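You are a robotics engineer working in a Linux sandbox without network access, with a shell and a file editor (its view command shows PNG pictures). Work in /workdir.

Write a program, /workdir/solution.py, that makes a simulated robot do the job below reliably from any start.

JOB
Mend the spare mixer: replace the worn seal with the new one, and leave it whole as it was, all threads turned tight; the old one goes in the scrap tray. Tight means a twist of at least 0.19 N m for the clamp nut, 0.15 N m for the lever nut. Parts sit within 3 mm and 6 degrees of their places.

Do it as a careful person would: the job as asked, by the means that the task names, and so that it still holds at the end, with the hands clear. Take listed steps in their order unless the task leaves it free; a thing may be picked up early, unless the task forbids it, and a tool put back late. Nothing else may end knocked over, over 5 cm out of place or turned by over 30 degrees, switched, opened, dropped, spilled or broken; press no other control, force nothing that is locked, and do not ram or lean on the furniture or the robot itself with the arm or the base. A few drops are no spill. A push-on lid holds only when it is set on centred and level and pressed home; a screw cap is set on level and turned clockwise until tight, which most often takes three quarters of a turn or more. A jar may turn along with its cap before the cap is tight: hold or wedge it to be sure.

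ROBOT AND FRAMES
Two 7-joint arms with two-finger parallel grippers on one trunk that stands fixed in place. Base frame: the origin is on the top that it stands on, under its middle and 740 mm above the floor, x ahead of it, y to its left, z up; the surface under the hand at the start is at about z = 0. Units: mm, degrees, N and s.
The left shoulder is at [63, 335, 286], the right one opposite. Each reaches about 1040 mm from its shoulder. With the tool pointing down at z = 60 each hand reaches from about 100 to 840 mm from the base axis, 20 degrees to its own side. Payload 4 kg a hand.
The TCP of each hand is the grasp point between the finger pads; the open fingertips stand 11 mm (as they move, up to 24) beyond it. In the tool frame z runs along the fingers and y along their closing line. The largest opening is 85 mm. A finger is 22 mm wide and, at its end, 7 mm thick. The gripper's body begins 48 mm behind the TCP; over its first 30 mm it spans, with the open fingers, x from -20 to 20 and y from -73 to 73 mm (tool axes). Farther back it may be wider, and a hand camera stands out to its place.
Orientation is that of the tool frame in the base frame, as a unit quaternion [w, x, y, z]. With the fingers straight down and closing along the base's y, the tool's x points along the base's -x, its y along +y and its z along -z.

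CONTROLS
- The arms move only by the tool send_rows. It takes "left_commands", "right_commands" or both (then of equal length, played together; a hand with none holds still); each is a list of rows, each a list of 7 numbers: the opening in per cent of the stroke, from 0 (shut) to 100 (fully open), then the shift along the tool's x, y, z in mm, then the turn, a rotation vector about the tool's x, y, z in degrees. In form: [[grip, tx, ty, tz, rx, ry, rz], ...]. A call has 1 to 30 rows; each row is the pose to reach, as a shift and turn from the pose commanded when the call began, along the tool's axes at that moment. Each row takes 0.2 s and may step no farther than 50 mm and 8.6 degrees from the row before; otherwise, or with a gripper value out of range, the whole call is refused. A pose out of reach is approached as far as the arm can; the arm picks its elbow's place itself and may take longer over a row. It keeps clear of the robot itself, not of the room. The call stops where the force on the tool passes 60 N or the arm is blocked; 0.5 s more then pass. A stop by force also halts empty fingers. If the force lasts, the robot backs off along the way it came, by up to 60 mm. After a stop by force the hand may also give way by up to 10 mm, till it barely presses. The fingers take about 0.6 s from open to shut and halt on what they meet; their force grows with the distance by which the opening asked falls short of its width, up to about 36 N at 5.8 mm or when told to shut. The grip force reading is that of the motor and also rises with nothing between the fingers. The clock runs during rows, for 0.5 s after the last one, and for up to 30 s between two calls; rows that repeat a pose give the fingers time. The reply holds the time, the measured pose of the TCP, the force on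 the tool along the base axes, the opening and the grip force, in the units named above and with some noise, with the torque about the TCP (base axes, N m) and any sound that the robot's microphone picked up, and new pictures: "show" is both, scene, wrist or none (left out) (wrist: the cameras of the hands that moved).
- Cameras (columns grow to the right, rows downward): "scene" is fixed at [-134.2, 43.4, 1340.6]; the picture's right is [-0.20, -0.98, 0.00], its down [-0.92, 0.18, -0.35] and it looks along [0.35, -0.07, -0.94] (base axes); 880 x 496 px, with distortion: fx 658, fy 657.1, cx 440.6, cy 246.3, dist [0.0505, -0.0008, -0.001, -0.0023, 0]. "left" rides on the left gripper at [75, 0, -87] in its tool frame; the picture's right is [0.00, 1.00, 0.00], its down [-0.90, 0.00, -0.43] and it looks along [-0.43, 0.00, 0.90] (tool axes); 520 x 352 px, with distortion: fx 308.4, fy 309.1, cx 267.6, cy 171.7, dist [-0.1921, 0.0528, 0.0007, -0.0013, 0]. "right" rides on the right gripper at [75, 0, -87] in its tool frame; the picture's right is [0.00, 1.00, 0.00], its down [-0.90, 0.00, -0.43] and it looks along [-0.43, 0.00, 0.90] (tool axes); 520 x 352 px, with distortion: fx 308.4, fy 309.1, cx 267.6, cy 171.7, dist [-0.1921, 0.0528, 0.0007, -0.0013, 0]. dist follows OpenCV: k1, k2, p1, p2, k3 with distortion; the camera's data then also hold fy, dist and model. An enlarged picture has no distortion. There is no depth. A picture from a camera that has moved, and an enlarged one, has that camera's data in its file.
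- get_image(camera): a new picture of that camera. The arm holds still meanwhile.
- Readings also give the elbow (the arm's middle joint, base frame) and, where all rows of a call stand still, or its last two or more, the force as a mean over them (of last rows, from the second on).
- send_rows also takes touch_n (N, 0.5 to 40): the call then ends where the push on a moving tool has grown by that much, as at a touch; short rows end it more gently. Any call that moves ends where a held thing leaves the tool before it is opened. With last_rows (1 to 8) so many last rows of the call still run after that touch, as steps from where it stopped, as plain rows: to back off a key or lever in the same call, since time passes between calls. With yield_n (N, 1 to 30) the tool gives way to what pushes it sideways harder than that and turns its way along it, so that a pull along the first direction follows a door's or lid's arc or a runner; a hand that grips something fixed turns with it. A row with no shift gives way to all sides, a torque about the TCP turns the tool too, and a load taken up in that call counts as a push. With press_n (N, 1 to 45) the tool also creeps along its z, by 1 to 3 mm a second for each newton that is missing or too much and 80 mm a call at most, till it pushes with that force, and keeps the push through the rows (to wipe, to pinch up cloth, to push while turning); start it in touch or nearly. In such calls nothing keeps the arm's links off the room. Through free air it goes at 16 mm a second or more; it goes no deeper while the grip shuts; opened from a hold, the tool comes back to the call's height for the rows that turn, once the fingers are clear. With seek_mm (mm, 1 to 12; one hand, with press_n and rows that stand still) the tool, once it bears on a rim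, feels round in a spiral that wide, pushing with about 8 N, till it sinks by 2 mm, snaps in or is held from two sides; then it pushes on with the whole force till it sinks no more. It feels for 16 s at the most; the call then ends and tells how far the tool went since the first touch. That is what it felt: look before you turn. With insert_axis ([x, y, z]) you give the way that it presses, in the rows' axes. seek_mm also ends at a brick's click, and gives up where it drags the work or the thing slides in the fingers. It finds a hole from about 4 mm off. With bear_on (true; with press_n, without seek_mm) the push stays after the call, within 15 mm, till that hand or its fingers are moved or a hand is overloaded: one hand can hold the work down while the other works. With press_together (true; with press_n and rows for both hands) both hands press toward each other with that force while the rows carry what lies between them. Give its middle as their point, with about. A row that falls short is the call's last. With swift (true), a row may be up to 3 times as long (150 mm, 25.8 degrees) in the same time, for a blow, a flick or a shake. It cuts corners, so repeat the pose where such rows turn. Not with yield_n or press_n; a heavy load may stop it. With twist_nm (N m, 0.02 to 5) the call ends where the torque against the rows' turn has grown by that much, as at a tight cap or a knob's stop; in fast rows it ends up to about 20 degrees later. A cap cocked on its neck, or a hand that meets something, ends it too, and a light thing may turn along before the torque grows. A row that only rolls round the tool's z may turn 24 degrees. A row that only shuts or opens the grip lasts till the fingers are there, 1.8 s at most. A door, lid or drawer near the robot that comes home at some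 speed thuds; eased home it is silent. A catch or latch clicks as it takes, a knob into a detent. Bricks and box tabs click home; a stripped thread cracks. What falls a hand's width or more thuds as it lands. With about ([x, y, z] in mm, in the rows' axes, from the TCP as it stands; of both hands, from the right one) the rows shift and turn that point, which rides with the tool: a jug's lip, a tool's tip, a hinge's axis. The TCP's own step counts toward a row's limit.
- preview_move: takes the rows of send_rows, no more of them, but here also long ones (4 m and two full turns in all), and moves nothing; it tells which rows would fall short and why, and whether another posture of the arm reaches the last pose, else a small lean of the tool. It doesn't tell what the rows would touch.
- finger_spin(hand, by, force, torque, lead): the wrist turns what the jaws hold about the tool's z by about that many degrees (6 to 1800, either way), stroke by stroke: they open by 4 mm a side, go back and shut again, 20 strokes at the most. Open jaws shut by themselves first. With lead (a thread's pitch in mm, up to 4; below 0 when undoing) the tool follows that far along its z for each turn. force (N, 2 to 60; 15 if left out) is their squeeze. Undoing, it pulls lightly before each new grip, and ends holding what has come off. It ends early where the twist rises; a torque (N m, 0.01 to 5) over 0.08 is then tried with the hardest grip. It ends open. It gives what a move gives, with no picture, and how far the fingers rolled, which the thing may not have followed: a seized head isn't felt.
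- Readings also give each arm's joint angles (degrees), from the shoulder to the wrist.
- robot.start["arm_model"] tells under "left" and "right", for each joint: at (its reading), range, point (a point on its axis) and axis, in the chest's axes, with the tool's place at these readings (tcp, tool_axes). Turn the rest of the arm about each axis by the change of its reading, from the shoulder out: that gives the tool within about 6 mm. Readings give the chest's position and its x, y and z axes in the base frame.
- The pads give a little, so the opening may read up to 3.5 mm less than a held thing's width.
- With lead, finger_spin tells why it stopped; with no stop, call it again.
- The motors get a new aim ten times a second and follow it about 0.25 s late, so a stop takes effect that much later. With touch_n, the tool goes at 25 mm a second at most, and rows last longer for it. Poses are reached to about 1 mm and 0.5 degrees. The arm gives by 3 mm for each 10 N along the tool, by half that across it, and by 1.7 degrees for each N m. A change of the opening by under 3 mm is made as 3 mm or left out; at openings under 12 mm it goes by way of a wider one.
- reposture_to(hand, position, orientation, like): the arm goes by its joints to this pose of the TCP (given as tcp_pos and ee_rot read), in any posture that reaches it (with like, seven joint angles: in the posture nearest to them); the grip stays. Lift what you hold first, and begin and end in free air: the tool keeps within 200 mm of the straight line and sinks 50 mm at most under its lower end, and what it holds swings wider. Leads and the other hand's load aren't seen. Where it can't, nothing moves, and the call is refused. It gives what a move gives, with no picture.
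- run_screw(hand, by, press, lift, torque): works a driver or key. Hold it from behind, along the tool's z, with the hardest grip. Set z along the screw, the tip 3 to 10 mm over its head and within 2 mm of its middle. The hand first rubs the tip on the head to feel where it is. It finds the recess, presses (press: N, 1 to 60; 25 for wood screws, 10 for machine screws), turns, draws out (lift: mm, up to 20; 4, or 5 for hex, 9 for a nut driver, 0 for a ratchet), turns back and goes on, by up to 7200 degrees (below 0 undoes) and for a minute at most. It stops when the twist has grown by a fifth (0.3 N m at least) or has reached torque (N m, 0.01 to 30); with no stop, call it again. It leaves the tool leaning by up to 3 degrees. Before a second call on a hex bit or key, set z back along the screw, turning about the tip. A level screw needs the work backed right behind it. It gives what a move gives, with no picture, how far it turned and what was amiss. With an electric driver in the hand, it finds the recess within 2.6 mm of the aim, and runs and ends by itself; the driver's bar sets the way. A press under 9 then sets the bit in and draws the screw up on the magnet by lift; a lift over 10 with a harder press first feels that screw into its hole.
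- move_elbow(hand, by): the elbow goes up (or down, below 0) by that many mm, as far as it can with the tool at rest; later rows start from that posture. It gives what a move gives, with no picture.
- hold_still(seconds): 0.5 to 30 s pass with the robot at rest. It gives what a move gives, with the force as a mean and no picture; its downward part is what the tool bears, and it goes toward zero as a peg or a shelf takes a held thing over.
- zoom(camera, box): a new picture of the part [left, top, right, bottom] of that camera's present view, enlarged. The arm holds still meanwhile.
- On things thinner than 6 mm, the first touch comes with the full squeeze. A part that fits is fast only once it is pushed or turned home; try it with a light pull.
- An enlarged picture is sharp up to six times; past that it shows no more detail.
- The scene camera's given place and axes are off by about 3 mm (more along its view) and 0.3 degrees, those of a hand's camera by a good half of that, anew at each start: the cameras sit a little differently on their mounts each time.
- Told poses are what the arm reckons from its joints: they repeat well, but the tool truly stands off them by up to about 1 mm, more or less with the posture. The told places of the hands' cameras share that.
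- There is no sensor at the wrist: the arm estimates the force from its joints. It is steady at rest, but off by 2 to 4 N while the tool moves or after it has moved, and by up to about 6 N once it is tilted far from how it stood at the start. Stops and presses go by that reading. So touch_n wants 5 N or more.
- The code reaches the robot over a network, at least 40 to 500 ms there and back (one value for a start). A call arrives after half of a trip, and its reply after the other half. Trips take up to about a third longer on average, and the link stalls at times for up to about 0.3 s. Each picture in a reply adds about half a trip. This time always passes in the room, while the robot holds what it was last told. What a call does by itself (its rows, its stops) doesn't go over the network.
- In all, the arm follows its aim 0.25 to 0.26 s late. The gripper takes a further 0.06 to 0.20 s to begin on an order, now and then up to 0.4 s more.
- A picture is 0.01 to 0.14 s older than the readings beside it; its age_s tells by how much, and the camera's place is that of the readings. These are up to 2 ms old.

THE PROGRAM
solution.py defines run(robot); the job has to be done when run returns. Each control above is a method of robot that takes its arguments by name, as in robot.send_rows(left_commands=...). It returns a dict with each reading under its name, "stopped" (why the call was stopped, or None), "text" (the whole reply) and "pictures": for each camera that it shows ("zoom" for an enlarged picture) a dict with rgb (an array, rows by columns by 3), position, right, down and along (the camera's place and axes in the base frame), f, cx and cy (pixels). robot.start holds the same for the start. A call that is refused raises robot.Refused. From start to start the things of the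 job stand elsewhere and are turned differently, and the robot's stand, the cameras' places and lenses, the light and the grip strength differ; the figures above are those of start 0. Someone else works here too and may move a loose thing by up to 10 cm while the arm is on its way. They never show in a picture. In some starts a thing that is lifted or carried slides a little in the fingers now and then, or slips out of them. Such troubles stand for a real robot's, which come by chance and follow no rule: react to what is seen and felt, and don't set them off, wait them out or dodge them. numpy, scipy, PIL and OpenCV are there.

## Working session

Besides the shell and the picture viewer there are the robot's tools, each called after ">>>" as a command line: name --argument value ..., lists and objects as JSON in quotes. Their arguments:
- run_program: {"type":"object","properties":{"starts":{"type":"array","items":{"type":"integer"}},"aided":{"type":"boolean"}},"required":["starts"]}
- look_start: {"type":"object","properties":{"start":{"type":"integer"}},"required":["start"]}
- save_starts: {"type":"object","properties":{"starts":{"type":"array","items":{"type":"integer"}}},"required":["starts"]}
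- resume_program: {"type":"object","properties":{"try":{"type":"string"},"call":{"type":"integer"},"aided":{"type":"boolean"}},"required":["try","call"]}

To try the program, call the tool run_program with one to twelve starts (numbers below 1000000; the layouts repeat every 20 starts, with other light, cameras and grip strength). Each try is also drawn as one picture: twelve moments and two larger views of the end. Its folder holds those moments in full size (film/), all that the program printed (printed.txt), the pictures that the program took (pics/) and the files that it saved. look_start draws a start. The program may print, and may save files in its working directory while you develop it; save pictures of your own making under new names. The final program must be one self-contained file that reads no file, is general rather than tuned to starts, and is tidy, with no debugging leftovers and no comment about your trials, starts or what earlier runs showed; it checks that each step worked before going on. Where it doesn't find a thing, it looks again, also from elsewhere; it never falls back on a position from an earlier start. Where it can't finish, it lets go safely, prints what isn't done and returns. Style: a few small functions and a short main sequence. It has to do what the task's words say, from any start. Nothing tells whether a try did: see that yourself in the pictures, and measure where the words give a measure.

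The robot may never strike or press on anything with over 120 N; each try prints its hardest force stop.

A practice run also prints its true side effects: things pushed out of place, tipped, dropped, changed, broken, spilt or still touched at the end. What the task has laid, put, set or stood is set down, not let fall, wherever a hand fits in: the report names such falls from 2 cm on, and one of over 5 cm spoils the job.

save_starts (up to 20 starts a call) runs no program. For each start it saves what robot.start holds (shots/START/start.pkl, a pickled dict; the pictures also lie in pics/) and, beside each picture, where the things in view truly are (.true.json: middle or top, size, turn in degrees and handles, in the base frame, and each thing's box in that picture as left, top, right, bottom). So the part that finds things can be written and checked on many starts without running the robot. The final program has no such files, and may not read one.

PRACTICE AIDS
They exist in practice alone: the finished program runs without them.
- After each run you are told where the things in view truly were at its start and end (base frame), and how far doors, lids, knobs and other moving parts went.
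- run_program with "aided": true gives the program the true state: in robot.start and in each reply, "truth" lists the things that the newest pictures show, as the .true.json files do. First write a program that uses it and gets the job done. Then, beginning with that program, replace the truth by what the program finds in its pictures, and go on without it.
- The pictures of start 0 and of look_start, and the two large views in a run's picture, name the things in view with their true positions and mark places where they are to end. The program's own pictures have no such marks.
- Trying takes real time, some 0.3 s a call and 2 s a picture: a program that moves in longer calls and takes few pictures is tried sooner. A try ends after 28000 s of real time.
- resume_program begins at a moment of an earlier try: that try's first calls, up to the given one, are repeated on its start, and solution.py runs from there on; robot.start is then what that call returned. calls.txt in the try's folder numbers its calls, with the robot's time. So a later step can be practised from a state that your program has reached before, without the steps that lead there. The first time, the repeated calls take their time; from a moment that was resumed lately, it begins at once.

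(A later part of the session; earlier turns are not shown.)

>>> run_program --starts '[240,241,242,243,244,245,246,247,248,249]' --aided true

```text
start 240: the program ran to its end; ended at 935 s after 388 calls; force stops 0; side effects: mixer seal worn was dropped, not set down; picture: runs/030_start240/film.png
truly, at the start (base frame, mm): new seal middle [215.0, 46.0, 22.0], turned -119.0 degrees; mixer lever middle [246.0, -120.0, 162.0], turned -90.0 degrees; chrome cover middle [279.0, -120.0, 111.0], turned -90.0 degrees; lever nut middle [279.0, -120.0, 174.0], turned -90.0 degrees; scrap tray top [349.0, 111.0, 4.0], turned -105.0 degrees; spare mixer leaflet middle [538.0, -109.0, 133.0], turned -91.0 degrees; scrap tray middle [349.0, 111.0, 13.0], turned -105.0 degrees; glass lid middle [309.0, -290.0, 7.0], turned -90.0 degrees; yellow plum jar middle [289.0, -380.0, 35.0], turned -90.0 degrees; glass lid middle [219.0, -295.0, 7.0], turned -90.0 degrees; cherry jar middle [199.0, -385.0, 35.0], turned -90.0 degrees; glass lid middle [379.0, -380.0, 7.0], turned -90.0 degrees; seal stand middle [215.0, 46.0, 9.0], turned 61.0 degrees
truly, at the end (base frame, mm): new seal middle [215.0, 46.0, 22.0], turned -119.0 degrees; mixer cartridge middle [492.0, 268.0, 42.0], turned -24.0 degrees; thrust ring middle [491.0, 349.0, 4.0], turned -13.0 degrees; mixer lever middle [422.0, 201.0, 15.0], turned -140.0 degrees; clamp nut middle [340.0, -3.0, 32.0], turned 51.0 degrees; chrome cover middle [421.0, 278.0, 35.0], turned -39.0 degrees; lever nut middle [289.0, 8.0, 8.0], turned 30.0 degrees; worn seal middle [351.0, 111.0, 8.0], turned -29.0 degrees; scrap tray top [350.0, 112.0, 4.0], turned -105.0 degrees; scrap tray middle [350.0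, 112.0, 13.0], turned -105.0 degrees; spare mixer leaflet middle [538.0, -109.0, 133.0], turned -91.0 degrees; seal stand middle [215.0, 46.0, 9.0], turned 61.0 degrees; preserving rack middle [289.0, -640.0, 15.0], turned -90.0 degrees; yellow plum jar middle [284.0, -470.0, 35.0], turned -90.0 degrees; preserving leaflet middle [546.0, -640.0, 133.0], turned -90.0 degrees; cherry jar middle [194.0, -475.0, 35.0], turned -90.0 degrees

start 241: the program ran to its end; ended at 946 s after 423 calls; force stops 0; side effects: none; picture: runs/030_start241/film.png
truly, at the start (base frame, mm): new seal middle [146.0, 138.0, 22.0], turned -58.0 degrees; mixer lever middle [246.0, -20.0, 162.0], turned -90.0 degrees; chrome cover middle [279.0, -20.0, 111.0], turned -90.0 degrees; lever nut middle [279.0, -20.0, 174.0], turned -90.0 degrees; scrap tray top [363.0, 148.0, 4.0], turned -79.0 degrees; spare mixer leaflet middle [550.0, -24.0, 133.0], turned -90.0 degrees; glass lid middle [309.0, -190.0, 7.0], turned -90.0 degrees; glass lid middle [379.0, -280.0, 7.0], turned -90.0 degrees; yellow plum jar middle [289.0, -280.0, 35.0], turned -90.0 degrees; scrap tray middle [363.0, 148.0, 13.0], turned -79.0 degrees; glass lid middle [219.0, -195.0, 7.0], turned -90.0 degrees; yellow plum jar middle [284.0, -370.0, 35.0], turned -90.0 degrees; glass lid middle [374.0, -375.0, 7.0], turned -90.0 degrees; cherry jar middle [199.0, -285.0, 35.0], turned -90.0 degrees; seal stand middle [146.0, 138.0, 9.0], turned 122.0 degrees
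truly, at the end (base frame, mm): mixer lever middle [246.0, -19.0, 162.0], turned -92.0 degrees; chrome cover middle [279.0, -20.0, 111.0], turned -90.0 degrees; lever nut middle [279.0, -20.0, 174.0], turned -4.0 degrees; worn seal middle [367.0, 149.0, 8.0], turned -19.0 degrees; scrap tray top [363.0, 148.0, 4.0], turned -79.0 degrees; glass lid middle [309.0, -190.0, 7.0], turned -90.0 degrees; spare mixer leaflet middle [550.0, -24.0, 133.0], turned -90.0 degrees; glass lid middle [219.0, -195.0, 7.0], turned -90.0 degrees; scrap tray middle [363.0, 148.0, 13.0], turned -79.0 degrees; seal stand middle [146.0, 137.0, 9.0], turned 122.0 degrees; preserving rack middle [289.0, -540.0, 15.0], turned -90.0 degrees; yellow plum jar middle [289.0, -280.0, 35.0], turned -90.0 degrees; preserving leaflet middle [546.0, -540.0, 133.0], turned -90.0 degrees; cherry jar middle [199.0, -285.0, 35.0], turned -90.0 degrees; glass lid middle [379.0, -280.0, 7.0], turned -90.0 degrees; yellow plum jar middle [284.0, -370.0, 35.0], turned -90.0 degrees

start 242: the program ran to its end; ended at 1047 s after 490 calls; force stops 0; side effects: none; picture: runs/030_start242/film.png
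truly, at the start (base frame, mm): new seal middle [217.0, 153.0, 22.0], turned -83.0 degrees; mixer lever middle [296.0, -20.0, 162.0], turned -90.0 degrees; chrome cover middle [329.0, -20.0, 111.0], turned -90.0 degrees; lever nut middle [329.0, -20.0, 174.0], turned -90.0 degrees; scrap tray top [393.0, 211.0, 4.0], turned -68.0 degrees; scrap tray middle [393.0, 211.0, 13.0], turned -68.0 degrees; seal stand middle [217.0, 153.0, 9.0], turned 97.0 degrees; spare mixer leaflet middle [585.0, 7.0, 133.0], turned -89.0 degrees; glass lid middle [359.0, -190.0, 7.0], turned -90.0 degrees; yellow plum jar middle [339.0, -280.0, 35.0], turned -90.0 degrees; glass lid middle [269.0, -195.0, 7.0], turned -90.0 degrees; cherry jar middle [249.0, -285.0, 35.0], turned -90.0 degrees; glass lid middle [429.0, -280.0, 7.0], turned -90.0 degrees
truly, at the end (base frame, mm): mixer cartridge middle [329.0, -19.0, 135.0], turned -92.0 degrees; mixer lever middle [296.0, -18.0, 162.0], turned -92.0 degrees; chrome cover middle [329.0, -20.0, 111.0], turned -90.0 degrees; lever nut middle [329.0, -19.0, 174.0], turned 105.0 degrees; worn seal middle [396.0, 212.0, 8.0], turned 97.0 degrees; scrap tray top [393.0, 211.0, 4.0], turned -68.0 degrees; spare mixer leaflet middle [585.0, 7.0, 133.0], turned -89.0 degrees; glass lid middle [359.0, -190.0, 7.0], turned -90.0 degrees; glass lid middle [269.0, -195.0, 7.0], turned -90.0 degrees; seal stand middle [218.0, 153.0, 9.0], turned 97.0 degrees; preserving rack middle [339.0, -540.0, 15.0], turned -90.0 degrees; yellow plum jar middle [339.0, -280.0, 35.0], turned -90.0 degrees; scrap tray middle [393.0, 211.0, 13.0], turned -68.0 degrees; cherry jar middle [249.0, -285.0, 35.0], turned -90.0 degrees; glass lid middle [429.0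, -280.0, 7.0], turned -90.0 degrees; preserving leaflet middle [596.0, -540.0, 133.0], turned -90.0 degrees

start 243: the program ran to its end; ended at 2021 s after 593 calls; force stops 0; side effects: none; picture: runs/030_start243/film.png
truly, at the start (base frame, mm): new seal middle [156.0, 6.0, 22.0], turned -71.0 degrees; mixer lever middle [246.0, -120.0, 162.0], turned -90.0 degrees; chrome cover middle [279.0, -120.0, 111.0], turned -90.0 degrees; lever nut middle [279.0, -120.0, 174.0], turned -90.0 degrees; scrap tray top [345.0, 117.0, 4.0], turned -87.0 degrees; spare mixer leaflet middle [540.0, -127.0, 133.0], turned -88.0 degrees; yellow plum jar middle [289.0, -380.0, 35.0], turned -90.0 degrees; glass lid middle [309.0, -290.0, 7.0], turned -90.0 degrees; glass lid middle [379.0, -380.0, 7.0], turned -90.0 degrees; glass lid middle [219.0, -295.0, 7.0], turned -90.0 degrees; cherry jar middle [199.0, -385.0, 35.0], turned -90.0 degrees; yellow plum jar middle [284.0, -470.0, 35.0], turned -90.0 degrees; glass lid middle [374.0, -475.0, 7.0], turned -90.0 degrees; cherry jar middle [194.0, -475.0, 35.0], turned -90.0 degrees; scrap tray middle [345.0, 117.0, 13.0], turned -87.0 degrees
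truly, at the end (base frame, mm): mixer cartridge middle [279.0, -121.0, 135.0], turned -93.0 degrees; mixer lever middle [430.0, 213.0, 15.0], turned -111.0 degrees; clamp nut middle [279.0, -120.0, 110.0], turned 115.0 degrees; chrome cover middle [103.0, -221.0, 28.0], turned -60.0 degrees; lever nut middle [251.0, 81.0, 8.0], turned 37.0 degrees; worn seal middle [347.0, 93.0, 8.0], turned -55.0 degrees; scrap tray top [326.0, 121.0, 4.0], turned -93.0 degrees; scrap tray middle [326.0, 121.0, 13.0], turned -93.0 degrees; seal stand middle [155.0, 5.0, 9.0], turned 109.0 degrees; preserving rack middle [289.0, -640.0, 15.0], turned -90.0 degrees; yellow plum jar middle [284.0, -470.0, 35.0], turned -90.0 degrees; preserving leaflet middle [546.0, -640.0, 133.0], turned -90.0 degrees; cherry jar middle [194.0, -475.0, 35.0], turned -90.0 degrees; glass lid middle [374.0, -475.0, 7.0], turned -90.0 degrees; yellow plum jar middle [289.0, -380.0, 35.0], turned -90.0 degrees; cherry jar middle [199.0, -385.0, 35.0], turned -90.0 degrees
FAILED TimeoutError: over the dev time limit

start 244: the program ran to its end; ended at 949 s after 434 calls; force stops 0; side effects: mixer seal worn was dropped, not set down; picture: runs/030_start244/film.png
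truly, at the start (base frame, mm): new seal middle [122.0, -16.0, 22.0], turned -109.0 degrees; mixer lever middle [246.0, -120.0, 162.0], turned -90.0 degrees; chrome cover middle [279.0, -120.0, 111.0], turned -90.0 degrees; lever nut middle [279.0, -120.0, 174.0], turned -90.0 degrees; scrap tray top [348.0, 2.0, 4.0], turned -11.0 degrees; spare mixer leaflet middle [536.0, -22.0, 133.0], turned -91.0 degrees; yellow plum jar middle [289.0, -380.0, 35.0], turned -90.0 degrees; glass lid middle [309.0, -290.0, 7.0], turned -90.0 degrees; glass lid middle [379.0, -380.0, 7.0], turned -90.0 degrees; cherry jar middle [199.0, -385.0, 35.0], turned -90.0 degrees; yellow plum jar middle [284.0, -470.0, 35.0], turned -90.0 degrees; glass lid middle [219.0, -295.0, 7.0], turned -90.0 degrees; scrap tray middle [348.0, 2.0, 13.0], turned -11.0 degrees; glass lid middle [374.0, -475.0, 7.0], turned -90.0 degrees; cherry jar middle [194.0, -475.0, 35.0], turned -90.0 degrees
truly, at the end (base frame, mm): mixer lever middle [246.0, -121.0, 162.0], turned -90.0 degrees; chrome cover middle [279.0, -120.0, 111.0], turned -90.0 degrees; lever nut middle [279.0, -120.0, 174.0], turned 95.0 degrees; worn seal middle [351.0, -1.0, 8.0], turned -100.0 degrees; scrap tray top [348.0, 2.0, 4.0], turned -11.0 degrees; scrap tray middle [348.0, 2.0, 13.0], turned -11.0 degrees; glass lid middle [309.0, -290.0, 7.0], turned -90.0 degrees; spare mixer leaflet middle [536.0, -22.0, 133.0], turned -91.0 degrees; glass lid middle [219.0, -295.0, 7.0], turned -90.0 degrees; seal stand middle [122.0, -15.0, 9.0], turned 71.0 degrees; preserving rack middle [289.0, -640.0, 15.0], turned -90.0 degrees; yellow plum jar middle [284.0, -470.0, 35.0], turned -90.0 degrees; preserving leaflet middle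 [546.0, -640.0, 133.0], turned -90.0 degrees; yellow plum jar middle [289.0, -380.0, 35.0], turned -90.0 degrees; cherry jar middle [194.0, -475.0, 35.0], turned -90.0 degrees; cherry jar middle [199.0, -385.0, 35.0], turned -90.0 degrees

start 245: the program ran to its end; ended at 1478 s after 653 calls; force stops 0; side effects: none; picture: runs/030_start245/film.png
truly, at the start (base frame, mm): new seal middle [329.0, 37.0, 22.0], turned -53.0 degrees; mixer lever middle [346.0, -120.0, 162.0], turned -90.0 degrees; chrome cover middle [379.0, -120.0, 111.0], turned -90.0 degrees; lever nut middle [379.0, -120.0, 174.0], turned -90.0 degrees; scrap tray top [466.0, 68.0, 4.0], turned -120.0 degrees; glass lid middle [409.0, -290.0, 7.0], turned -90.0 degrees; yellow plum jar middle [389.0, -380.0, 35.0], turned -90.0 degrees; glass lid middle [319.0, -295.0, 7.0], turned -90.0 degrees; spare mixer leaflet middle [653.0, -137.0, 133.0], turned -90.0 degrees; cherry jar middle [299.0, -385.0, 35.0], turned -90.0 degrees; seal stand middle [329.0, 37.0, 9.0], turned 127.0 degrees; glass lid middle [479.0, -380.0, 7.0], turned -90.0 degrees; scrap tray middle [466.0, 68.0, 13.0], turned -120.0 degrees; yellow plum jar middle [384.0, -470.0, 35.0], turned -90.0 degrees; cherry jar middle [294.0, -475.0, 35.0], turned -90.0 degrees
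truly, at the end (base frame, mm): mixer lever middle [346.0, -119.0, 162.0], turned -92.0 degrees; chrome cover middle [379.0, -120.0, 111.0], turned -90.0 degrees; lever nut middle [379.0, -120.0, 174.0], turned -26.0 degrees; worn seal middle [477.0, 64.0, 8.0], turned -60.0 degrees; scrap tray top [471.0, 64.0, 4.0], turned -118.0 degrees; seal stand middle [328.0, 36.0, 9.0], turned 127.0 degrees; glass lid middle [409.0, -290.0, 7.0], turned -90.0 degrees; spare mixer leaflet middle [653.0, -137.0, 133.0], turned -90.0 degrees; glass lid middle [319.0, -295.0, 7.0], turned -90.0 degrees; scrap tray middle [471.0, 64.0, 13.0], turned -118.0 degrees; cherry jar middle [294.0, -475.0, 35.0], turned -90.0 degrees; preserving rack middle [389.0, -640.0, 15.0], turned -90.0 degrees; yellow plum jar middle [389.0, -380.0, 35.0], turned -90.0 degrees; yellow plum jar middle [384.0, -470.0, 35.0], turned -90.0 degrees; cherry jar middle [299.0, -385.0, 35.0], turned -90.0 degrees; glass lid middle [479.0, -380.0, 7.0], turned -90.0 degrees

start 246: the program ran to its end; ended at 1541 s after 682 calls; force stops 0; side effects: none; picture: runs/030_start246/film.png
truly, at the start (base frame, mm): new seal middle [302.0, 83.0, 22.0], turned -97.0 degrees; mixer lever middle [296.0, -70.0, 162.0], turned -90.0 degrees; chrome cover middle [329.0, -70.0, 111.0], turned -90.0 degrees; lever nut middle [329.0, -70.0, 174.0], turned -90.0 degrees; scrap tray top [413.0, 168.0, 4.0], turned -94.0 degrees; scrap tray middle [413.0, 168.0, 13.0], turned -94.0 degrees; seal stand middle [302.0, 83.0, 9.0], turned 83.0 degrees; spare mixer leaflet middle [597.0, -98.0, 133.0], turned -90.0 degrees
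truly, at the end (base frame, mm): mixer cartridge middle [329.0, -69.0, 135.0], turned -91.0 degrees; mixer lever middle [296.0, -68.0, 162.0], turned -91.0 degrees; chrome cover middle [329.0, -70.0, 111.0], turned 71.0 degrees; lever nut middle [329.0, -69.0, 174.0], turned -128.0 degrees; worn seal middle [417.0, 168.0, 8.0], turned -37.0 degrees; scrap tray top [413.0, 168.0, 4.0], turned -94.0 degrees; seal stand middle [306.0, 86.0, 9.0], turned 83.0 degrees; spare mixer leaflet middle [597.0, -98.0, 133.0], turned -90.0 degrees; glass lid middle [359.0, -240.0, 7.0], turned -90.0 degrees; glass lid middle [269.0, -245.0, 7.0], turned -90.0 degrees; preserving rack middle [339.0, -590.0, 15.0], turned -90.0 degrees; yellow plum jar middle [339.0, -330.0, 35.0], turned -90.0 degrees; cherry jar middle [249.0, -335.0, 35.0], turned -90.0 degrees; yellow plum jar middle [334.0, -420.0, 35.0], turned -90.0 degrees; cherry jar middle [244.0, -425.0, 35.0], turned -90.0 degrees; scrap tray middle [413.0, 168.0, 13.0], turned -94.0 degrees

start 247: the program ran to its end; ended at 702 s after 296 calls; force stops 0; side effects: none; picture: runs/030_start247/film.png
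truly, at the start (base frame, mm): new seal middle [228.0, -45.0, 22.0], turned -91.0 degrees; mixer lever middle [346.0, -120.0, 162.0], turned -90.0 degrees; chrome cover middle [379.0, -120.0, 111.0], turned -90.0 degrees; lever nut middle [379.0, -120.0, 174.0], turned -90.0 degrees; scrap tray top [440.0, 127.0, 4.0], turned -95.0 degrees; spare mixer leaflet middle [649.0, -62.0, 133.0], turned -89.0 degrees; scrap tray middle [440.0, 127.0, 13.0], turned -95.0 degrees; yellow plum jar middle [389.0, -380.0, 35.0], turned -90.0 degrees; cherry jar middle [299.0, -385.0, 35.0], turned -90.0 degrees; glass lid middle [409.0, -290.0, 7.0], turned -90.0 degrees; glass lid middle [319.0, -295.0, 7.0], turned -90.0 degrees; yellow plum jar middle [384.0, -470.0, 35.0], turned -90.0 degrees; glass lid middle [479.0, -380.0, 7.0], turned -90.0 degrees; cherry jar middle [294.0, -475.0, 35.0], turned -90.0 degrees; glass lid middle [474.0, -475.0, 7.0], turned -90.0 degrees
truly, at the end (base frame, mm): new seal middle [228.0, -45.0, 22.0], turned -91.0 degrees; mixer cartridge middle [507.0, 46.0, 18.0], turned -65.0 degrees; thrust ring middle [424.0, 260.0, 4.0], turned -41.0 degrees; mixer lever middle [270.0, 65.0, 15.0], turned -141.0 degrees; clamp nut middle [423.0, 9.0, 32.0], turned -10.0 degrees; chrome cover middle [342.0, 98.0, 35.0], turned -75.0 degrees; lever nut middle [353.0, 18.0, 8.0], turned 59.0 degrees; worn seal middle [446.0, 126.0, 8.0], turned -39.0 degrees; scrap tray top [442.0, 126.0, 4.0], turned -94.0 degrees; scrap tray middle [442.0, 126.0, 13.0], turned -94.0 degrees; spare mixer leaflet middle [649.0, -62.0, 133.0], turned -89.0 degrees; cherry jar middle [294.0, -475.0, 35.0], turned -90.0 degrees; preserving rack middle [389.0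, -640.0, 15.0], turned -90.0 degrees; yellow plum jar middle [384.0, -470.0, 35.0], turned -90.0 degrees; cherry jar middle [299.0, -385.0, 35.0], turned -90.0 degrees; seal stand middle [228.0, -45.0, 9.0], turned 89.0 degrees

start 248: the program ran to its end; ended at 223 s after 107 calls; force stops 0; side effects: none; picture: runs/030_start248/film.png
truly, at the start (base frame, mm): new seal middle [166.0, 47.0, 22.0], turned -108.0 degrees; mixer lever middle [196.0, -120.0, 162.0], turned -90.0 degrees; chrome cover middle [229.0, -120.0, 111.0], turned -90.0 degrees; lever nut middle [229.0, -120.0, 174.0], turned -90.0 degrees; scrap tray top [297.0, 126.0, 4.0], turned -97.0 degrees; spare mixer leaflet middle [493.0, -100.0, 133.0], turned -88.0 degrees; scrap tray middle [297.0, 126.0, 13.0], turned -97.0 degrees; seal stand middle [166.0, 47.0, 9.0], turned 72.0 degrees; glass lid middle [259.0, -290.0, 7.0], turned -90.0 degrees; yellow plum jar middle [239.0, -380.0, 35.0], turned -90.0 degrees
truly, at the end (base frame, mm): new seal middle [166.0, 47.0, 22.0], turned -108.0 degrees; mixer cartridge middle [229.0, -121.0, 135.0], turned -87.0 degrees; mixer lever middle [195.0, -123.0, 161.0], turned -87.0 degrees; chrome cover middle [229.0, -120.0, 111.0], turned -90.0 degrees; lever nut middle [267.0, 12.0, 8.0], turned 10.0 degrees; scrap tray top [297.0, 126.0, 4.0], turned -97.0 degrees; cherry jar middle [149.0, -385.0, 35.0], turned -90.0 degrees; yellow plum jar middle [239.0, -380.0, 35.0], turned -90.0 degrees; glass lid middle [169.0, -295.0, 7.0], turned -90.0 degrees; yellow plum jar middle [234.0, -470.0, 35.0], turned -90.0 degrees; cherry jar middle [144.0, -475.0, 35.0], turned -90.0 degrees; glass lid middle [259.0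, -290.0, 7.0], turned -90.0 degrees; glass lid middle [329.0, -380.0, 7.0], turned -90.0 degrees; glass lid middle [324.0, -475.0, 7.0], turned -90.0 degrees; preserving leaflet middle [496.0, -640.0, 133.0], turned -90.0 degrees; preserving rack middle [239.0, -640.0, 15.0], turned -90.0 degrees
Given up: the lever could not be handled.

start 249: the program ran to its end; ended at 911 s after 430 calls; force stops 0; side effects: none; picture: runs/030_start249/film.png
truly, at the start (base frame, mm): new seal middle [306.0, 39.0, 22.0], turned -108.0 degrees; mixer lever middle [346.0, -120.0, 162.0], turned -90.0 degrees; chrome cover middle [379.0, -120.0, 111.0], turned -90.0 degrees; lever nut middle [379.0, -120.0, 174.0], turned -90.0 degrees; scrap tray top [448.0, 125.0, 4.0], turned -105.0 degrees; scrap tray middle [448.0, 125.0, 13.0], turned -105.0 degrees; seal stand middle [306.0, 39.0, 9.0], turned 72.0 degrees
truly, at the end (base frame, mm): mixer cartridge middle [379.0, -120.0, 135.0], turned -91.0 degrees; mixer lever middle [346.0, -120.0, 162.0], turned -91.0 degrees; chrome cover middle [379.0, -120.0, 111.0], turned 68.0 degrees; lever nut middle [378.0, -120.0, 174.0], turned 126.0 degrees; worn seal middle [450.0, 126.0, 8.0], turned -47.0 degrees; scrap tray top [449.0, 125.0, 4.0], turned -105.0 degrees; spare mixer leaflet middle [636.0, -148.0, 133.0], turned -88.0 degrees; glass lid middle [409.0, -290.0, 7.0], turned -90.0 degrees; seal stand middle [306.0, 39.0, 9.0], turned 72.0 degrees; glass lid middle [319.0, -295.0, 7.0], turned -90.0 degrees; cherry jar middle [294.0, -475.0, 35.0], turned -90.0 degrees; preserving rack middle [389.0, -640.0, 15.0], turned -90.0 degrees; yellow plum jar middle [384.0, -470.0, 35.0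], turned -90.0 degrees; yellow plum jar middle [389.0, -380.0, 35.0], turned -90.0 degrees; cherry jar middle [299.0, -385.0, 35.0], turned -90.0 degrees; scrap tray middle [449.0, 125.0, 13.0], turned -105.0 degrees
```

```bash
cd /workdir; cat dev/say.sh; cat dev/ln.sh; dev/say.sh 030 | cut -c1-150
```

```text
#!/bin/sh
# say.sh RUN : one line per mishap, with the step
cd /workdir; for d in runs/$1*; do echo "## $d"; awk '/^== move/{sub(/ t=.*/,"");step=substr($0,9)} /^== (erect|tip|topple)/{print "   " NR ": " substr($0,4,30)} /^SAY|FAILED|Error/{m=substr($0,1,105); if(m!=last){print NR ": [" step "] " m}; last=m}' $d/log.txt | sed 's/SAY [a-z ]*: //' | head -${N:-26}; done
#!/bin/sh
# ln.sh RUN FROM TO
cd /workdir; sed -n "$2,$3p" runs/$1/log.txt | grep -v ">> [0-9.]* times" | sed -e 's/ gf=[-0-9.]*//' -e 's/ Mz=[-0-9.]*//' -e 's/, /,/g' -e 's/   */ /g' -e 's/stopped in row/row/' -e "s/{'touch_n': \([0-9]*\)}/T\1/" -e 's/(.* hand): the force on the tool changed.*/touch/' -e 's/ t=[0-9.]*//' | if [ -z "$J" ]; then sed 's/ j=\[[^]]*\]//'; else cat; fi | cut -c1-${W:-180}
## runs/030_start240
93: [lever park] it slipped out of the fingers
   114: erect lever t=206.4 call=82
133: [lever park] the lever is no longer there
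   153: erect lever t=284.7 call=103
200: [lever park] the lever was not found again
   218: erect lever t=385.2 call=144
   280: erect lever t=485.4 call=185
   342: erect lever t=585.7 call=226
358: [lever park] the lever is no longer there
361: [lever park] SAY LOST the lever could not be handled
383: [cover park] something is in the way of the cover
516: [worn seal scrap] it slipped out of the fingers
## runs/030_start241
69: [lever nut park] it slipped out of the fingers
## runs/030_start242
149: [clamp nut park] it slipped out of the fingers
172: [clamp nut park] the left arm did not get there: it fell short
188: [clamp nut park] the left arm did not get there: stopped in row 9 (left hand): the held thing left the tool
226: [thrust ring park] it slipped out of the fingers
310: [worn seal scrap] it slipped out of the fingers
## runs/030_start243
342: [clamp nut put_on] it slipped out of the fingers
   376: erect clamp nut t=667.8 call=2
   403: erect clamp nut t=720.0 call=2
   424: tip clamp nut t=759.4 call=307
518: [cover put_on] it slipped out of the fingers
   746: erect cover t=1495.9 call=485
765: [cover put_on] the fingers did not get the cover
953: [cover put_on] FAILED < 600 else (*self.axis, 330))
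963: [cover put_on]     if _S['t'] > _LIMIT and not _S.get('over'): _S['over'] = True; raise TimeoutError('over the dev time 
965: [cover put_on] TimeoutError: over the dev time limit
967: [cover put_on] SAY FAILED TimeoutError: over the dev time limit
## runs/030_start244
193: [cartridge park] it slipped out of the fingers
248: [worn seal scrap] it slipped out of the fingers
## runs/030_start245
70: [lever nut park] it slipped out of the fingers
121: [lever park] it slipped out of the fingers
   140: topple lever t=261.4 call=102
249: [thrust ring park] it slipped out of the fingers
394: [cartridge put_on] it slipped out of the fingers
456: [cartridge put_on] the cartridge does not go on
505: [thrust ring put_on] the thrust ring is no longer there
669: [lever nut put_on] it slipped out of the fingers
   687: erect lever nut t=1105.8 call=
   708: tip lever nut t=1136.6 call=50
   722: erect lever nut t=1162.7 call=
   743: tip lever nut t=1190.7 call=52
   758: erect lever nut t=1217.9 call=
   778: tip lever nut t=1245.7 call=55
   793: erect lever nut t=1271.8 call=
   813: tip lever nut t=1299.8 call=58
## runs/030_start246
72: [lever nut park] it slipped out of the fingers
   92: erect lever nut t=176.2 call=6
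   113: tip lever nut t=210.3 call=84
   127: erect lever nut t=235.6 call=9
   148: tip lever nut t=265.3 call=111
   163: erect lever nut t=291.1 call=1
   184: tip lever nut t=320.2 call=138
   198: erect lever nut t=345.7 call=1
   218: tip lever nut t=374.9 call=165
294: [cover park] it slipped out of the fingers
386: [thrust ring park] it slipped out of the fingers
444: [cartridge park] it slipped out of the fingers
   474: erect cartridge t=794.2 call=3
   501: erect cartridge t=842.0 call=3
   522: tip cartridge t=878.6 call=378
696: [clamp nut put_on] it slipped out of the fingers
819: [lever put_on] it slipped out of the fingers
## runs/030_start247
71: [lever nut park] it slipped out of the fingers
222: [cartridge park] it slipped out of the fingers
   238: erect cartridge t=415.4 call=1
253: [cartridge park] the fingers do not get down round the cartridge
   268: erect cartridge t=470.1 call=2
   296: erect cartridge t=526.7 call=2
   324: erect cartridge t=580.1 call=2
   353: erect cartridge t=635.3 call=2
369: [cartridge park] SAY LOST the cartridge could not be handled
## runs/030_start248
75: [lever nut park] it slipped out of the fingers
105: [lever nut park] the lever nut is no longer there
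130: [lever nut park] the left arm did not get there: it fell short
143: [lever nut park] SAY LOST the lever nut could not be handled
147: [lever park] the left arm did not get there: it fell short
175: [lever park] SAY Given up: the lever could not be handled.
176: [lever park] SAY Not done: park lever, park cover, park clamp nut, park thrust ring, park cartridge, scrap worn seal, 
## runs/030_start249
114: [cover park] it slipped out of the fingers
179: [clamp nut park] it slipped out of the fingers
```

```bash
cd /workdir; J=1 W=170 dev/ln.sh 030_start248 72 150
```

```text
 FIND 58 measure_hold lever nut [0.82,0.81,0.65] [ 1.6 0.1 -24.9 8.6 0.1 1.1] err=[-0.3 -1.7 0.9] 0.0 tilt=0.0 0.2s
 FIND 58 measure_hold lever nut [0.74] [ 1.6 -0. -25.5 8.6 -0.4 0. ] err=[-0.4 -1.7 0.3] 0.0 tilt=0.0 0.1s
[59] set_down l p=[269.7,11.5,116.4] F=[1.3,1.4,1.2] w=30.4 j=[45,26,-15,114,10,40,3] STOP INJECTED: the held thing left the tool
SAY lever nut: it slipped out of the fingers
== back_off lever nut call=59
[60] release l p=[269.7,11.5,116.4] F=[1.4,1.5,1.1] w=44.4 j=[45,26,-15,114,10,40,3] 
[61] back_off l p=[268.8,12.0,236.3] F=[2.0,1.4,1.1] w=44.4 j=[42,15,-18,103,5,62,7] 
== recover lever nut call=61
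== sight_on_mixer lever nut call=61
[62] travel l p=[228.5,-121.3,226.0] F=[1.4,1.9,2.3] w=85.2 j=[50,30,-31,85,16,68,45] 
[64] travel l p=[228.7,-121.1,226.0] F=[2.7,0.4,1.8] w=85.2 j=[105,36,60,87,-32,74,-31] 
 FIND 65 sight_on_mixer lever nut [0.24] [ 230.7 -123. 171.1 178.7 3. 0.4] err=[ -36.3 -135. 170.6] 0.0 tilt=0.0 0.1s
 FIND 65 sight_on_mixer lever nut [0.66,0.66,0.66] [ 228.8 -124. 169.3 0. 2.7 31.5] err=[ -38.2 -136. 168.8] 0.0 tilt=0.0 4.4s
== pick lever nut call=65
[66] travel l p=[239.5,-152.5,219.4] F=[1.5,0.2,1.7] w=85.2 j=[73,31,7,79,-3,69,3] 
 FIND 67 spot lever nut [0.28,0.21,0.21] [ 231.1 -127.8 169.3 0. 2.7 31.5] err=[ -35.9 -139.8 168.8] 0.0 tilt=0.0 0.5s
 FIND 67 spot lever nut [0.35,0.35,0.33] [ 240.5 -175.5 169.3 0. 2.7 31.5] err=[ -26.5 -187.5 168.8] 0.0 tilt=0.0 0.7s
 FIND 68 spot lever nut [0.35,0.35,0.34] [ 244.1 -173.6 169.3 0. 2.7 31.5] err=[ -22.9 -185.6 168.8] 0.0 tilt=0.0 0.6s
 FIND 69 spot lever nut [0.38,0.38,0.35] [ 244.1 -173.7 169.3 0. 2.7 31.5] err=[ -22.9 -185.7 168.8] 0.0 tilt=0.0 0.2s
 FIND 70 spot lever nut [0.27,0.27,0.25] [ 356.9 -180.9 169.3 0. 2.7 31.5] err=[ 89.9 -192.9 168.8] 0.0 tilt=0.0 0.3s
[71] travel l p=[308.7,-151.7,219.3] F=[0.9,1.6,-0.2] w=85.2 j=[66,35,6,73,-4,71,11] 
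 FIND 72 spot lever nut [0.3,0.3,0.3] [ 235.7 -127.2 169.3 0. 2.7 31.5] err=[ -31.3 -139.2 168.8] 0.0 tilt=0.0 0.6s
 FIND 72 spot lever nut [0.56,0.38,0.38] [ 259.5 -252.2 169.3 0. 2.7 31.5] err=[ -7.5 -264.2 168.8] 0.0 tilt=0.0 1.0s
 FIND 73 spot lever nut [0.49,0.48,0.48] [ 258.7 -252.6 169.3 0. 2.7 31.5] err=[ -8.3 -264.6 168.8] 0.0 tilt=0.0 0.3s
[74] travel l p=[258.0,-252.7,218.9] F=[1.9,2.0,2.0] w=85.2 j=[92,53,59,53,-44,90,-48] 
[75] pick l p=[258.9,-253.0,225.2] F=[1.2,1.7,1.0] w=39.6 j=[92,53,59,53,-43,91,-48] 
 FIND 76 pick lever nut [0.08,0.07,0.06] [ 266.7 -253.4 166.8 0. 2.7 31.5] err=[ -0.3 -265.4 166.3] 0.0 tilt=0.0 0.6s
SAY lever nut: the lever nut is no longer there
== back_off lever nut call=76
[77] back_off l p=[258.9,-252.7,244.6] F=[1.4,1.3,-0.3] w=39.6 j=[91,53,60,50,-44,94,-49] 
== pick lever nut call=77
[78] travel l p=[268.0,-281.4,218.8] F=[1.9,-0.4,-0.4] w=84.8 j=[72,52,5,41,-3,87,2] 
 FIND 79 spot lever nut [0.25,0.21,0.19] [ 253.5 -245.3 169.3 0. 2.7 31.5] err=[ -13.5 -257.3 168.8] 0.0 tilt=0.0 0.7s
 FIND 79 spot lever nut [0.66,0.53,0.51] [ 234.2 -328.6 169.3 0. 2.7 31.5] err=[ -32.8 -340.6 168.8] 0.0 tilt=0.0 1.0s
 FIND 80 spot lever nut [0.68,0.67,0.67] [ 234. -328. 169.3 0. 2.7 31.5] err=[ -33. -340. 168.8] 0.0 tilt=0.0 0.4s
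[81] travel l p=[232.9,-321.7,220.2] F=[0.2,1.0,0.3] w=84.8 j=[82,59,34,27,-29,96,-67] 
[82] pick l p=[233.8,-328.1,224.2] F=[1.2,0.9,1.5] w=39.1 j=[80,62,33,20,-30,100,-69] 
 FIND 83 pick lever nut [0.17,0.15,0.13] [ 226.1 -330.6 172.5 0. 2.7 31.5] err=[ -40.9 -342.6 172. ] 0.0 tilt=0.0 0.2s
SAY lever nut: the lever nut is no longer there
== back_off lever nut call=83
[84] back_off l p=[234.0,-327.6,243.3] F=[0.6,0.4,2.1] w=39.1 j=[78,63,33,12,-30,105,-71] 
== pick lever nut call=84
[85] travel l p=[231.6,-320.7,219.7] F=[0.4,2.2,1.9] w=84.8 j=[75,58,2,27,-2,94,0] 
 FIND 86 spot lever nut [0.12,0.12,0.09] [ 243. -324.8 169.3 0. 2.7 31.5] err=[ -24. -336.8 168.8] 0.0 tilt=0.0 0.8s
 FIND 86 spot lever nut [0.63,0.62,0.62] [ 195.3 -388.9 169.3 0. 2.7 31.5] err=[ -71.7 -400.9 168.8] 0.0 tilt=0.0 1.1s
 FIND 87 spot lever nut [0.66,0.64,0.63] [ 191.4 -388.8 169.3 0. 2.7 31.5] err=[ -75.6 -400.8 168.8] 0.0 tilt=0.0 0.2s
[88] travel l p=[181.8,-332.1,219.2] F=[0.7,2.5,2.6] w=84.8 j=[83,58,20,27,-17,95,-74] 
[89] pick l p=[185.1,-352.5,220.8] F=[1.8,0.4,2.3] w=39.1 j=[80,68,21,3,-20,107,-78] 
 >> left hand out of reach,approached as far as the arm can: row 1 (row 1: joint 4 at its end (1 is at the shoulder); short by 8.0 mm and 0.0 degrees)
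SAY lever nut: the left arm did not get there: it fell short
== back_off lever nut call=89
[90] back_off l p=[184.0,-350.8,231.9] F=[2.0,0.0,2.9] w=39.1 j=[80,68,26,1,-25,109,-79] 
== pick lever nut call=90
[91] travel l p=[184.4,-349.7,231.2] F=[3.4,1.2,-0.1] w=84.8 j=[81,66,25,8,-24,105,2] 
SAY lever nut: the left arm did not get there: it fell short
== back_off lever nut call=91
[92] back_off l p=[184.4,-349.7,231.0] F=[3.4,1.2,-0.1] w=84.8 j=[81,66,25,8,-24,105,2] STOP row 1 (left hand): the arm was blocked (arm near the other arm); the commande
== pick lever nut call=92
[93] travel l p=[184.4,-349.7,231.0] F=[3.3,1.2,0.0] w=84.8 j=[81,66,25,8,-24,105,2] 
SAY lever nut: the left arm did not get there: it fell short
== back_off lever nut call=93
[94] back_off l p=[184.5,-349.4,238.0] F=[2.3,2.2,0.2] w=84.8 j=[80,67,25,2,-25,109,0] 
SAY LOST the lever nut could not be handled
== move lever park call=94
== take_off lever call=94
[95] travel l p=[184.4,-349.4,238.0] F=[2.4,2.4,0.1] w=84.8 j=[80,67,25,2,-25,109,0] 
SAY lever: the left arm did not get there: it fell short
== back_off lever call=95
[96] back_off l p=[184.4,-349.5,238.0] F=[2.4,2.1,0.2] w=84.8 j=[80,67,25,2,-25,109,0] 
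== take_off lever call=96
```

```bash
cd /workdir; W=150 dev/ln.sh 030_start240 92 220 | grep -vE "travel l|^== (back_off|pick|park)"
```

```text
 >> heard: thud
SAY lever: it slipped out of the fingers
[73] release l p=[450.0,200.0,216.7] F=[1.9,2.1,-2.1] w=61.6 
[74] back_off l p=[450.5,200.1,236.2] F=[3.7,1.4,-2.2] w=61.6 
== recover lever call=74
== sight_on_mixer lever call=74
 FIND 78 sight_on_mixer lever [0.27,0.27,0.26] [ 281.2 -118.6 145. 179. -2.9 -2.9] err=[-162.4 -293.9 145. ] 49.0 tilt=0.0 0.9s
 FIND 78 sight_on_mixer lever [0.37,0.37,0.37] [ 280.2 -117.1 146. 175.2 13.7 -34.5] err=[-163.3 -292.5 146. ] 45.2 tilt=0.0 9.0s
== sight_on_table lever call=78
 FIND 82 sight_on_table lever [0.74,0.58,0.57] [444. 177.3 1.1 128.7 2.9 -2.4] err=[0.4 2. 1.1] -1.3 tilt=0.0 6.8s
 FIND 82 sight_on_table lever/1 [0.45,0.44,0.42] [414.4 179.4 1.8 -25.7 3. 0.1] err=[-29.1 4. 1.8] -155.7 tilt=0.0 10.6s
 FIND 82 sight_on_table lever/2 [0.42,0.41,0.39] [420.3 174. 2.8 172.3 -0.6 -0.3] err=[-23.3 -1.4 2.8] 42.3 tilt=0.0 10.7s
 FIND 82 sight_on_table lever/3 [0.59,0.59,0.46] [442.5 176.9 1.2 133.9 -0.1 2.1] err=[-1.1 1.6 1.2] 3.9 tilt=0.0 9.6s
 FIND 82 sight_on_table lever [0.74,0.74,0.74] [443.9 177.7 0.8 128.4 4.1 -2.1] err=[0.4 2.3 0.8] -1.6 tilt=0.0 8.2s
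== erect lever call=82
 FIND 84 spot lever/0 [0.71,0.7,0.7] [411.1 215.4 0. 130.1 0. 0. ] err=[-32.4 40. 0. ] 0.1 tilt=0.0 1.5s
 FIND 85 spot lever/0 [0.38,0.38,0.37] [410.7 215.1 0. 129.5 0. 0. ] err=[-32.8 39.8 0. ] -0.5 tilt=0.0 0.4s
 FIND 86 spot lever/0 [0.38,0.38,0.37] [410.1 214.8 0. 129.4 0. 0. ] err=[-33.4 39.4 0. ] -0.6 tilt=0.0 0.4s
 FIND 87 spot lever/0 [0.38,0.36,0.35] [411.2 214.4 0. 128.2 0. 0. ] err=[-32.4 39.1 0. ] -1.8 tilt=0.0 0.6s
 FIND 87 spot lever/0 [0.7,0.7,0.53] [411.2 215.4 0. 129.9 0. 0. ] err=[-32.4 40.1 0. ] -0.1 tilt=0.0 6.0s
 FIND 88 spot lever/0 [0.39,0.38,0.34] [410.1 214.8 0. 129.4 0. 0. ] err=[-33.4 39.4 0. ] -0.6 tilt=0.0 0.5s
 FIND 89 spot lever/0 [0.38,0.37,0.37] [411.2 214.5 0. 128.2 0. 0. ] err=[-32.4 39.2 0. ] -1.8 tilt=0.0 0.5s
 FIND 90 spot lever/0 [0.46,0.45,0.45] [403.6 144.9 0. 219. 0. 0. ] err=[-39.9 -30.5 0. ] 89.0 tilt=0.0 1.0s
[92] pick l p=[403.7,145.4,117.6] F=[2.4,1.7,-1.0] w=33.2 
[93] pick l T7 p=[403.8,144.8,66.8] F=[0.7,1.3,-0.2] w=33.6 
 FIND 94 pick lever/0 [0.18,0.17,0.15] [408.1 139.7 0. 225.7 0. 0. ] err=[-35.4 -35.7 0. ] 95.7 tilt=0.0 0.5s
SAY lever: the lever is no longer there
[95] back_off l p=[402.8,145.0,236.3] F=[4.1,2.4,-3.2] w=33.6 
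== recover lever call=95
== sight_on_mixer lever call=95
 FIND 99 sight_on_mixer lever [0.27,0.27,0.24] [ 281.1 -118.7 145. 189.5 -3. -3. ] err=[-162.4 -294. 145. ] 59.5 tilt=0.0 0.8s
 FIND 99 sight_on_mixer lever [0.39,0.39,0.39] [ 282.1 -119.1 146. 177.9 0.2 -32.8] err=[-161.4 -294.4 146. ] 47.9 tilt=0.0 8.9s
== sight_on_table lever call=99
 FIND 103 sight_on_table lever [0.72,0.62,0.61] [442. 175.6 1.1 129.6 -3. 2.8] err=[-1.5 0.3 1.1] -0.4 tilt=0.0 6.3s
 FIND 103 sight_on_table lever/1 [0.49,0.48,0.47] [397.6 144.4 2.1 -19.2 0.1 1.7] err=[-45.9 -30.9 2.1] -149.2 tilt=0.0 9.0s
 FIND 103 sight_on_table lever/2 [0.48,0.47,0.46] [377. 80.2 1.5 -10.9 2.4 2.9] err=[-66.5 -95.2 1.5] -140.9 tilt=0.0 10.0s
 FIND 103 sight_on_table lever/3 [0.53,0.52,0.43] [441.4 178.1 1.2 130.2 3. 2.9] err=[-2.2 2.7 1.2] 0.2 tilt=0.0 10.7s
 FIND 103 sight_on_table lever [0.75,0.75,0.74] [441.3 175.1 0.1 129.6 -4.8 5.4] err=[-2.2 -0.3 0.1] -0.4 tilt=0.0 11.4s
== erect lever call=103
 FIND 105 spot lever/0 [0.69,0.69,0.69] [411.1 215.7 0. 129.4 0. 0. ] err=[-32.4 40.4 0. ] -0.6 tilt=0.0 1.8s
 FIND 106 spot lever/0 [0.4,0.4,0.36] [410. 214.9 0. 129.5 0. 0. ] err=[-33.5 39.6 0. ] -0.5 tilt=0.0 0.5s
 FIND 107 spot lever/0 [0.4,0.4,0.38] [410.1 214.9 0. 129.5 0. 0. ] err=[-33.5 39.6 0. ] -0.5 tilt=0.0 0.4s
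 FIND 108 spot lever/0 [0.39,0.39,0.39] [411.3 214.4 0. 129.8 0. 0. ] err=[-32.2 39.1 0. ] -0.2 tilt=0.0 0.5s
 FIND 108 spot lever/0 [0.54,0.54,0.52] [424. 223.6 0. 112.4 0. 0. ] err=[-19.5 48.3 0. ] -17.6 tilt=0.0 4.5s
 FIND 109 spot lever/0 [0.24,0.24,0.23] [423. 222.7 0. 111.8 0. 0. ] err=[-20.5 47.4 0. ] -18.2 tilt=0.0 0.6s
 FIND 110 spot lever/0 [0.25,0.24,0.24] [415.6 219. 0. 122. 0. 0. ] err=[-27.9 43.6 0. ] -8.0 tilt=0.0 1.1s
 FIND 111 spot lever/0 [0.12,0.11,0.11] [476.1 138.5 0. 311.2 0. 0. ] err=[ 32.6 -36.8 0. ] -178.8 tilt=0.0 0.4s
 FIND 113 spot lever/0 [0.66,0.66,0.66] [411.2 215.6 0. 130.3 0. 0. ] err=[-32.4 40.3 0. ] 0.3 tilt=0.0 1.5s
 FIND 114 spot lever/0 [0.43,0.43,0.42] [410.4 215.5 0. 128.9 0. 0. ] err=[-33.1 40.2 0. ] -1.1 tilt=0.0 0.6s
 FIND 115 spot lever/0 [0.44,0.44,0.44] [409.8 214.9 0. 129.9 0. 0. ] err=[-33.7 39.6 0. ] -0.1 tilt=0.0 0.4s
 FIND 116 spot lever/0 [0.44,0.43,0.43] [409.8 214.8 0. 129.7 0. 0. ] err=[-33.8 39.5 0. ] -0.3 tilt=0.0 0.4s
 FIND 116 spot lever/0 [0.66,0.66,0.48] [411.2 215.6 0. 130.4 0. 0. ] err=[-32.4 40.3 0. ] 0.4 tilt=0.0 7.6s
 FIND 117 spot lever/0 [0.44,0.44,0.43] [409.8 214.8 0. 129.8 0. 0. ] err=[-33.7 39.5 0. ] -0.2 tilt=0.0 0.4s
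 FIND 118 spot lever/0 [0.43,0.43,0.42] [410.5 215.5 0. 128.9 0. 0. ] err=[-33.1 40.2 0. ] -1.1 tilt=0.0 0.4s
 FIND 119 spot lever/0 [0.24,0.23,0.23] [420.7 221.9 0. 115. 0. 0. ] err=[-22.8 46.5 0. ] -15.0 tilt=0.0 0.4s
 FIND 121 spot lever/0 [0.59,0.59,0.59] [411.4 216.2 0. 129.4 0. 0. ] err=[-32.2 40.8 0. ] -0.6 tilt=0.0 1.2s
 FIND 122 spot lever/0 [0.32,0.32,0.32] [411.3 214. 0. 129.7 0. 0. ] err=[-32.2 38.7 0. ] -0.3 tilt=0.0 0.4s
 FIND 123 spot lever/0 [0.32,0.32,0.32] [411.8 213.5 0. 129.8 0. 0. ] err=[-31.7 38.2 0. ] -0.2 tilt=0.0 0.4s
 FIND 124 spot lever/0 [0.33,0.32,0.32] [411. 213.4 0. 129.7 0. 0. ] err=[-32.5 38. 0. ] -0.3 tilt=0.0 0.6s
 FIND 124 spot lever/0 [0.59,0.59,0.47] [411.2 216.2 0. 129.5 0. 0. ] err=[-32.3 40.9 0. ] -0.5 tilt=0.0 6.6s
 FIND 125 spot lever/0 [0.33,0.33,0.32] [410.3 215.2 0. 129.8 0. 0. ] err=[-33.2 39.9 0. ] -0.2 tilt=0.0 0.7s
 FIND 126 spot lever/0 [0.33,0.32,0.3] [411.3 214.1 0. 129.6 0. 0. ] err=[-32.2 38.7 0. ] -0.4 tilt=0.0 1.0s
 FIND 127 spot lever/0 [0.38,0.38,0.36] [481.1 207.7 0. 39.3 0. 0. ] err=[37.6 32.3 0. ] -90.7 tilt=0.0 0.4s
 FIND 129 spot lever/0 [0.57,0.57,0.57] [410.5 215.3 0. 129.4 0. 0. ] err=[-33. 40. 0.] -0.6 tilt=0.0 2.3s
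 FIND 130 spot lever/0 [0.41,0.41,0.37] [410.6 215.7 0. 130.1 0. 0. ] err=[-33. 40.4 0. ] 0.1 tilt=0.0 1.0s
 FIND 131 spot lever/0 [0.42,0.41,0.39] [410.5 215.7 0. 130.1 0. 0. ] err=[-33. 40.4 0. ] 0.1 tilt=0.0 0.8s
 FIND 132 spot lever/0 [0.43,0.43,0.42] [410.5 215.7 0. 130.1 0. 0. ] err=[-33. 40.4 0. ] 0.1 tilt=0.0 0.4s
 FIND 132 spot lever/0 [0.55,0.44,0.43] [410.2 215.2 0. 129.5 0. 0. ] err=[-33.3 39.9 0. ] -0.5 tilt=0.0 6.7s
 FIND 133 spot lever/0 [0.43,0.42,0.42] [410.6 215.6 0. 130.1 0. 0. ] err=[-32.9 40.3 0. ] 0.1 tilt=0.0 0.4s
 FIND 134 spot lever/0 [0.15,0.13,0.12] [476.8 139.4 0. 312.9 0. 0. ] err=[ 33.3 -35.9 0. ] -177.1 tilt=0.0 0.3s
 FIND 135 spot lever/0 [0.16,0.14,0.09] [470.5 134.4 0. 303.7 0. 0. ] err=[ 27. -41. 0.] 173.7 tilt=0.0 0.4s
SAY lever: the lever was not found again
[136] back_off l p=[403.2,144.5,235.7] F=[1.8,1.0,-0.3] w=85.0 
== recover lever call=136
== sight_on_mixer lever call=136
 FIND 140 sight_on_mixer lever [0.25,0.25,0.25] [ 281.2 -118.5 145. 179.6 -2.9 -3. ] err=[-162.4 -293.9 145. ] 49.6 tilt=0.0 2.6s
 FIND 140 sight_on_mixer lever [0.38,0.38,0.37] [ 282.7 -117.8 146.1 174.7 26. -14.9] err=[-160.8 -293.1 146.1] 44.7 tilt=0.0 14.0s
== sight_on_table lever call=140
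 FIND 144 sight_on_table lever [0.72,0.71,0.61] [442.1 175.6 1.1 129.3 -2.8 2.1] err=[-1.4 0.3 1.1] -0.7 tilt=0.0 7.5s
 FIND 144 sight_on_table lever/1 [0.48,0.48,0.4] [396.4 143. 6.6 -18.6 -1.1 2.9] err=[-47.2 -32.3 6.6] -148.6 tilt=0.0 10.3s
 FIND 144 sight_on_table lever/2 [0.48,0.47,0.47] [409.2 127.6 4.4 169.7 2.2 2.6] err=[-34.4 -47.7 4.4] 39.7 tilt=0.0 15.8s
 FIND 144 sight_on_table lever/3 [0.55,0.54,0.46] [441.3 177.6 1.2 129.7 2.7 2.8] err=[-2.2 2.3 1.2] -0.3 tilt=0.0 11.4s
 FIND 144 sight_on_table lever [0.74,0.74,0.74] [441.7 175.4 -0.1 129.8 -4.2 4.5] err=[-1.8 0.1 -0.1] -0.2 tilt=0.0 8.4s
== erect lever call=144
```

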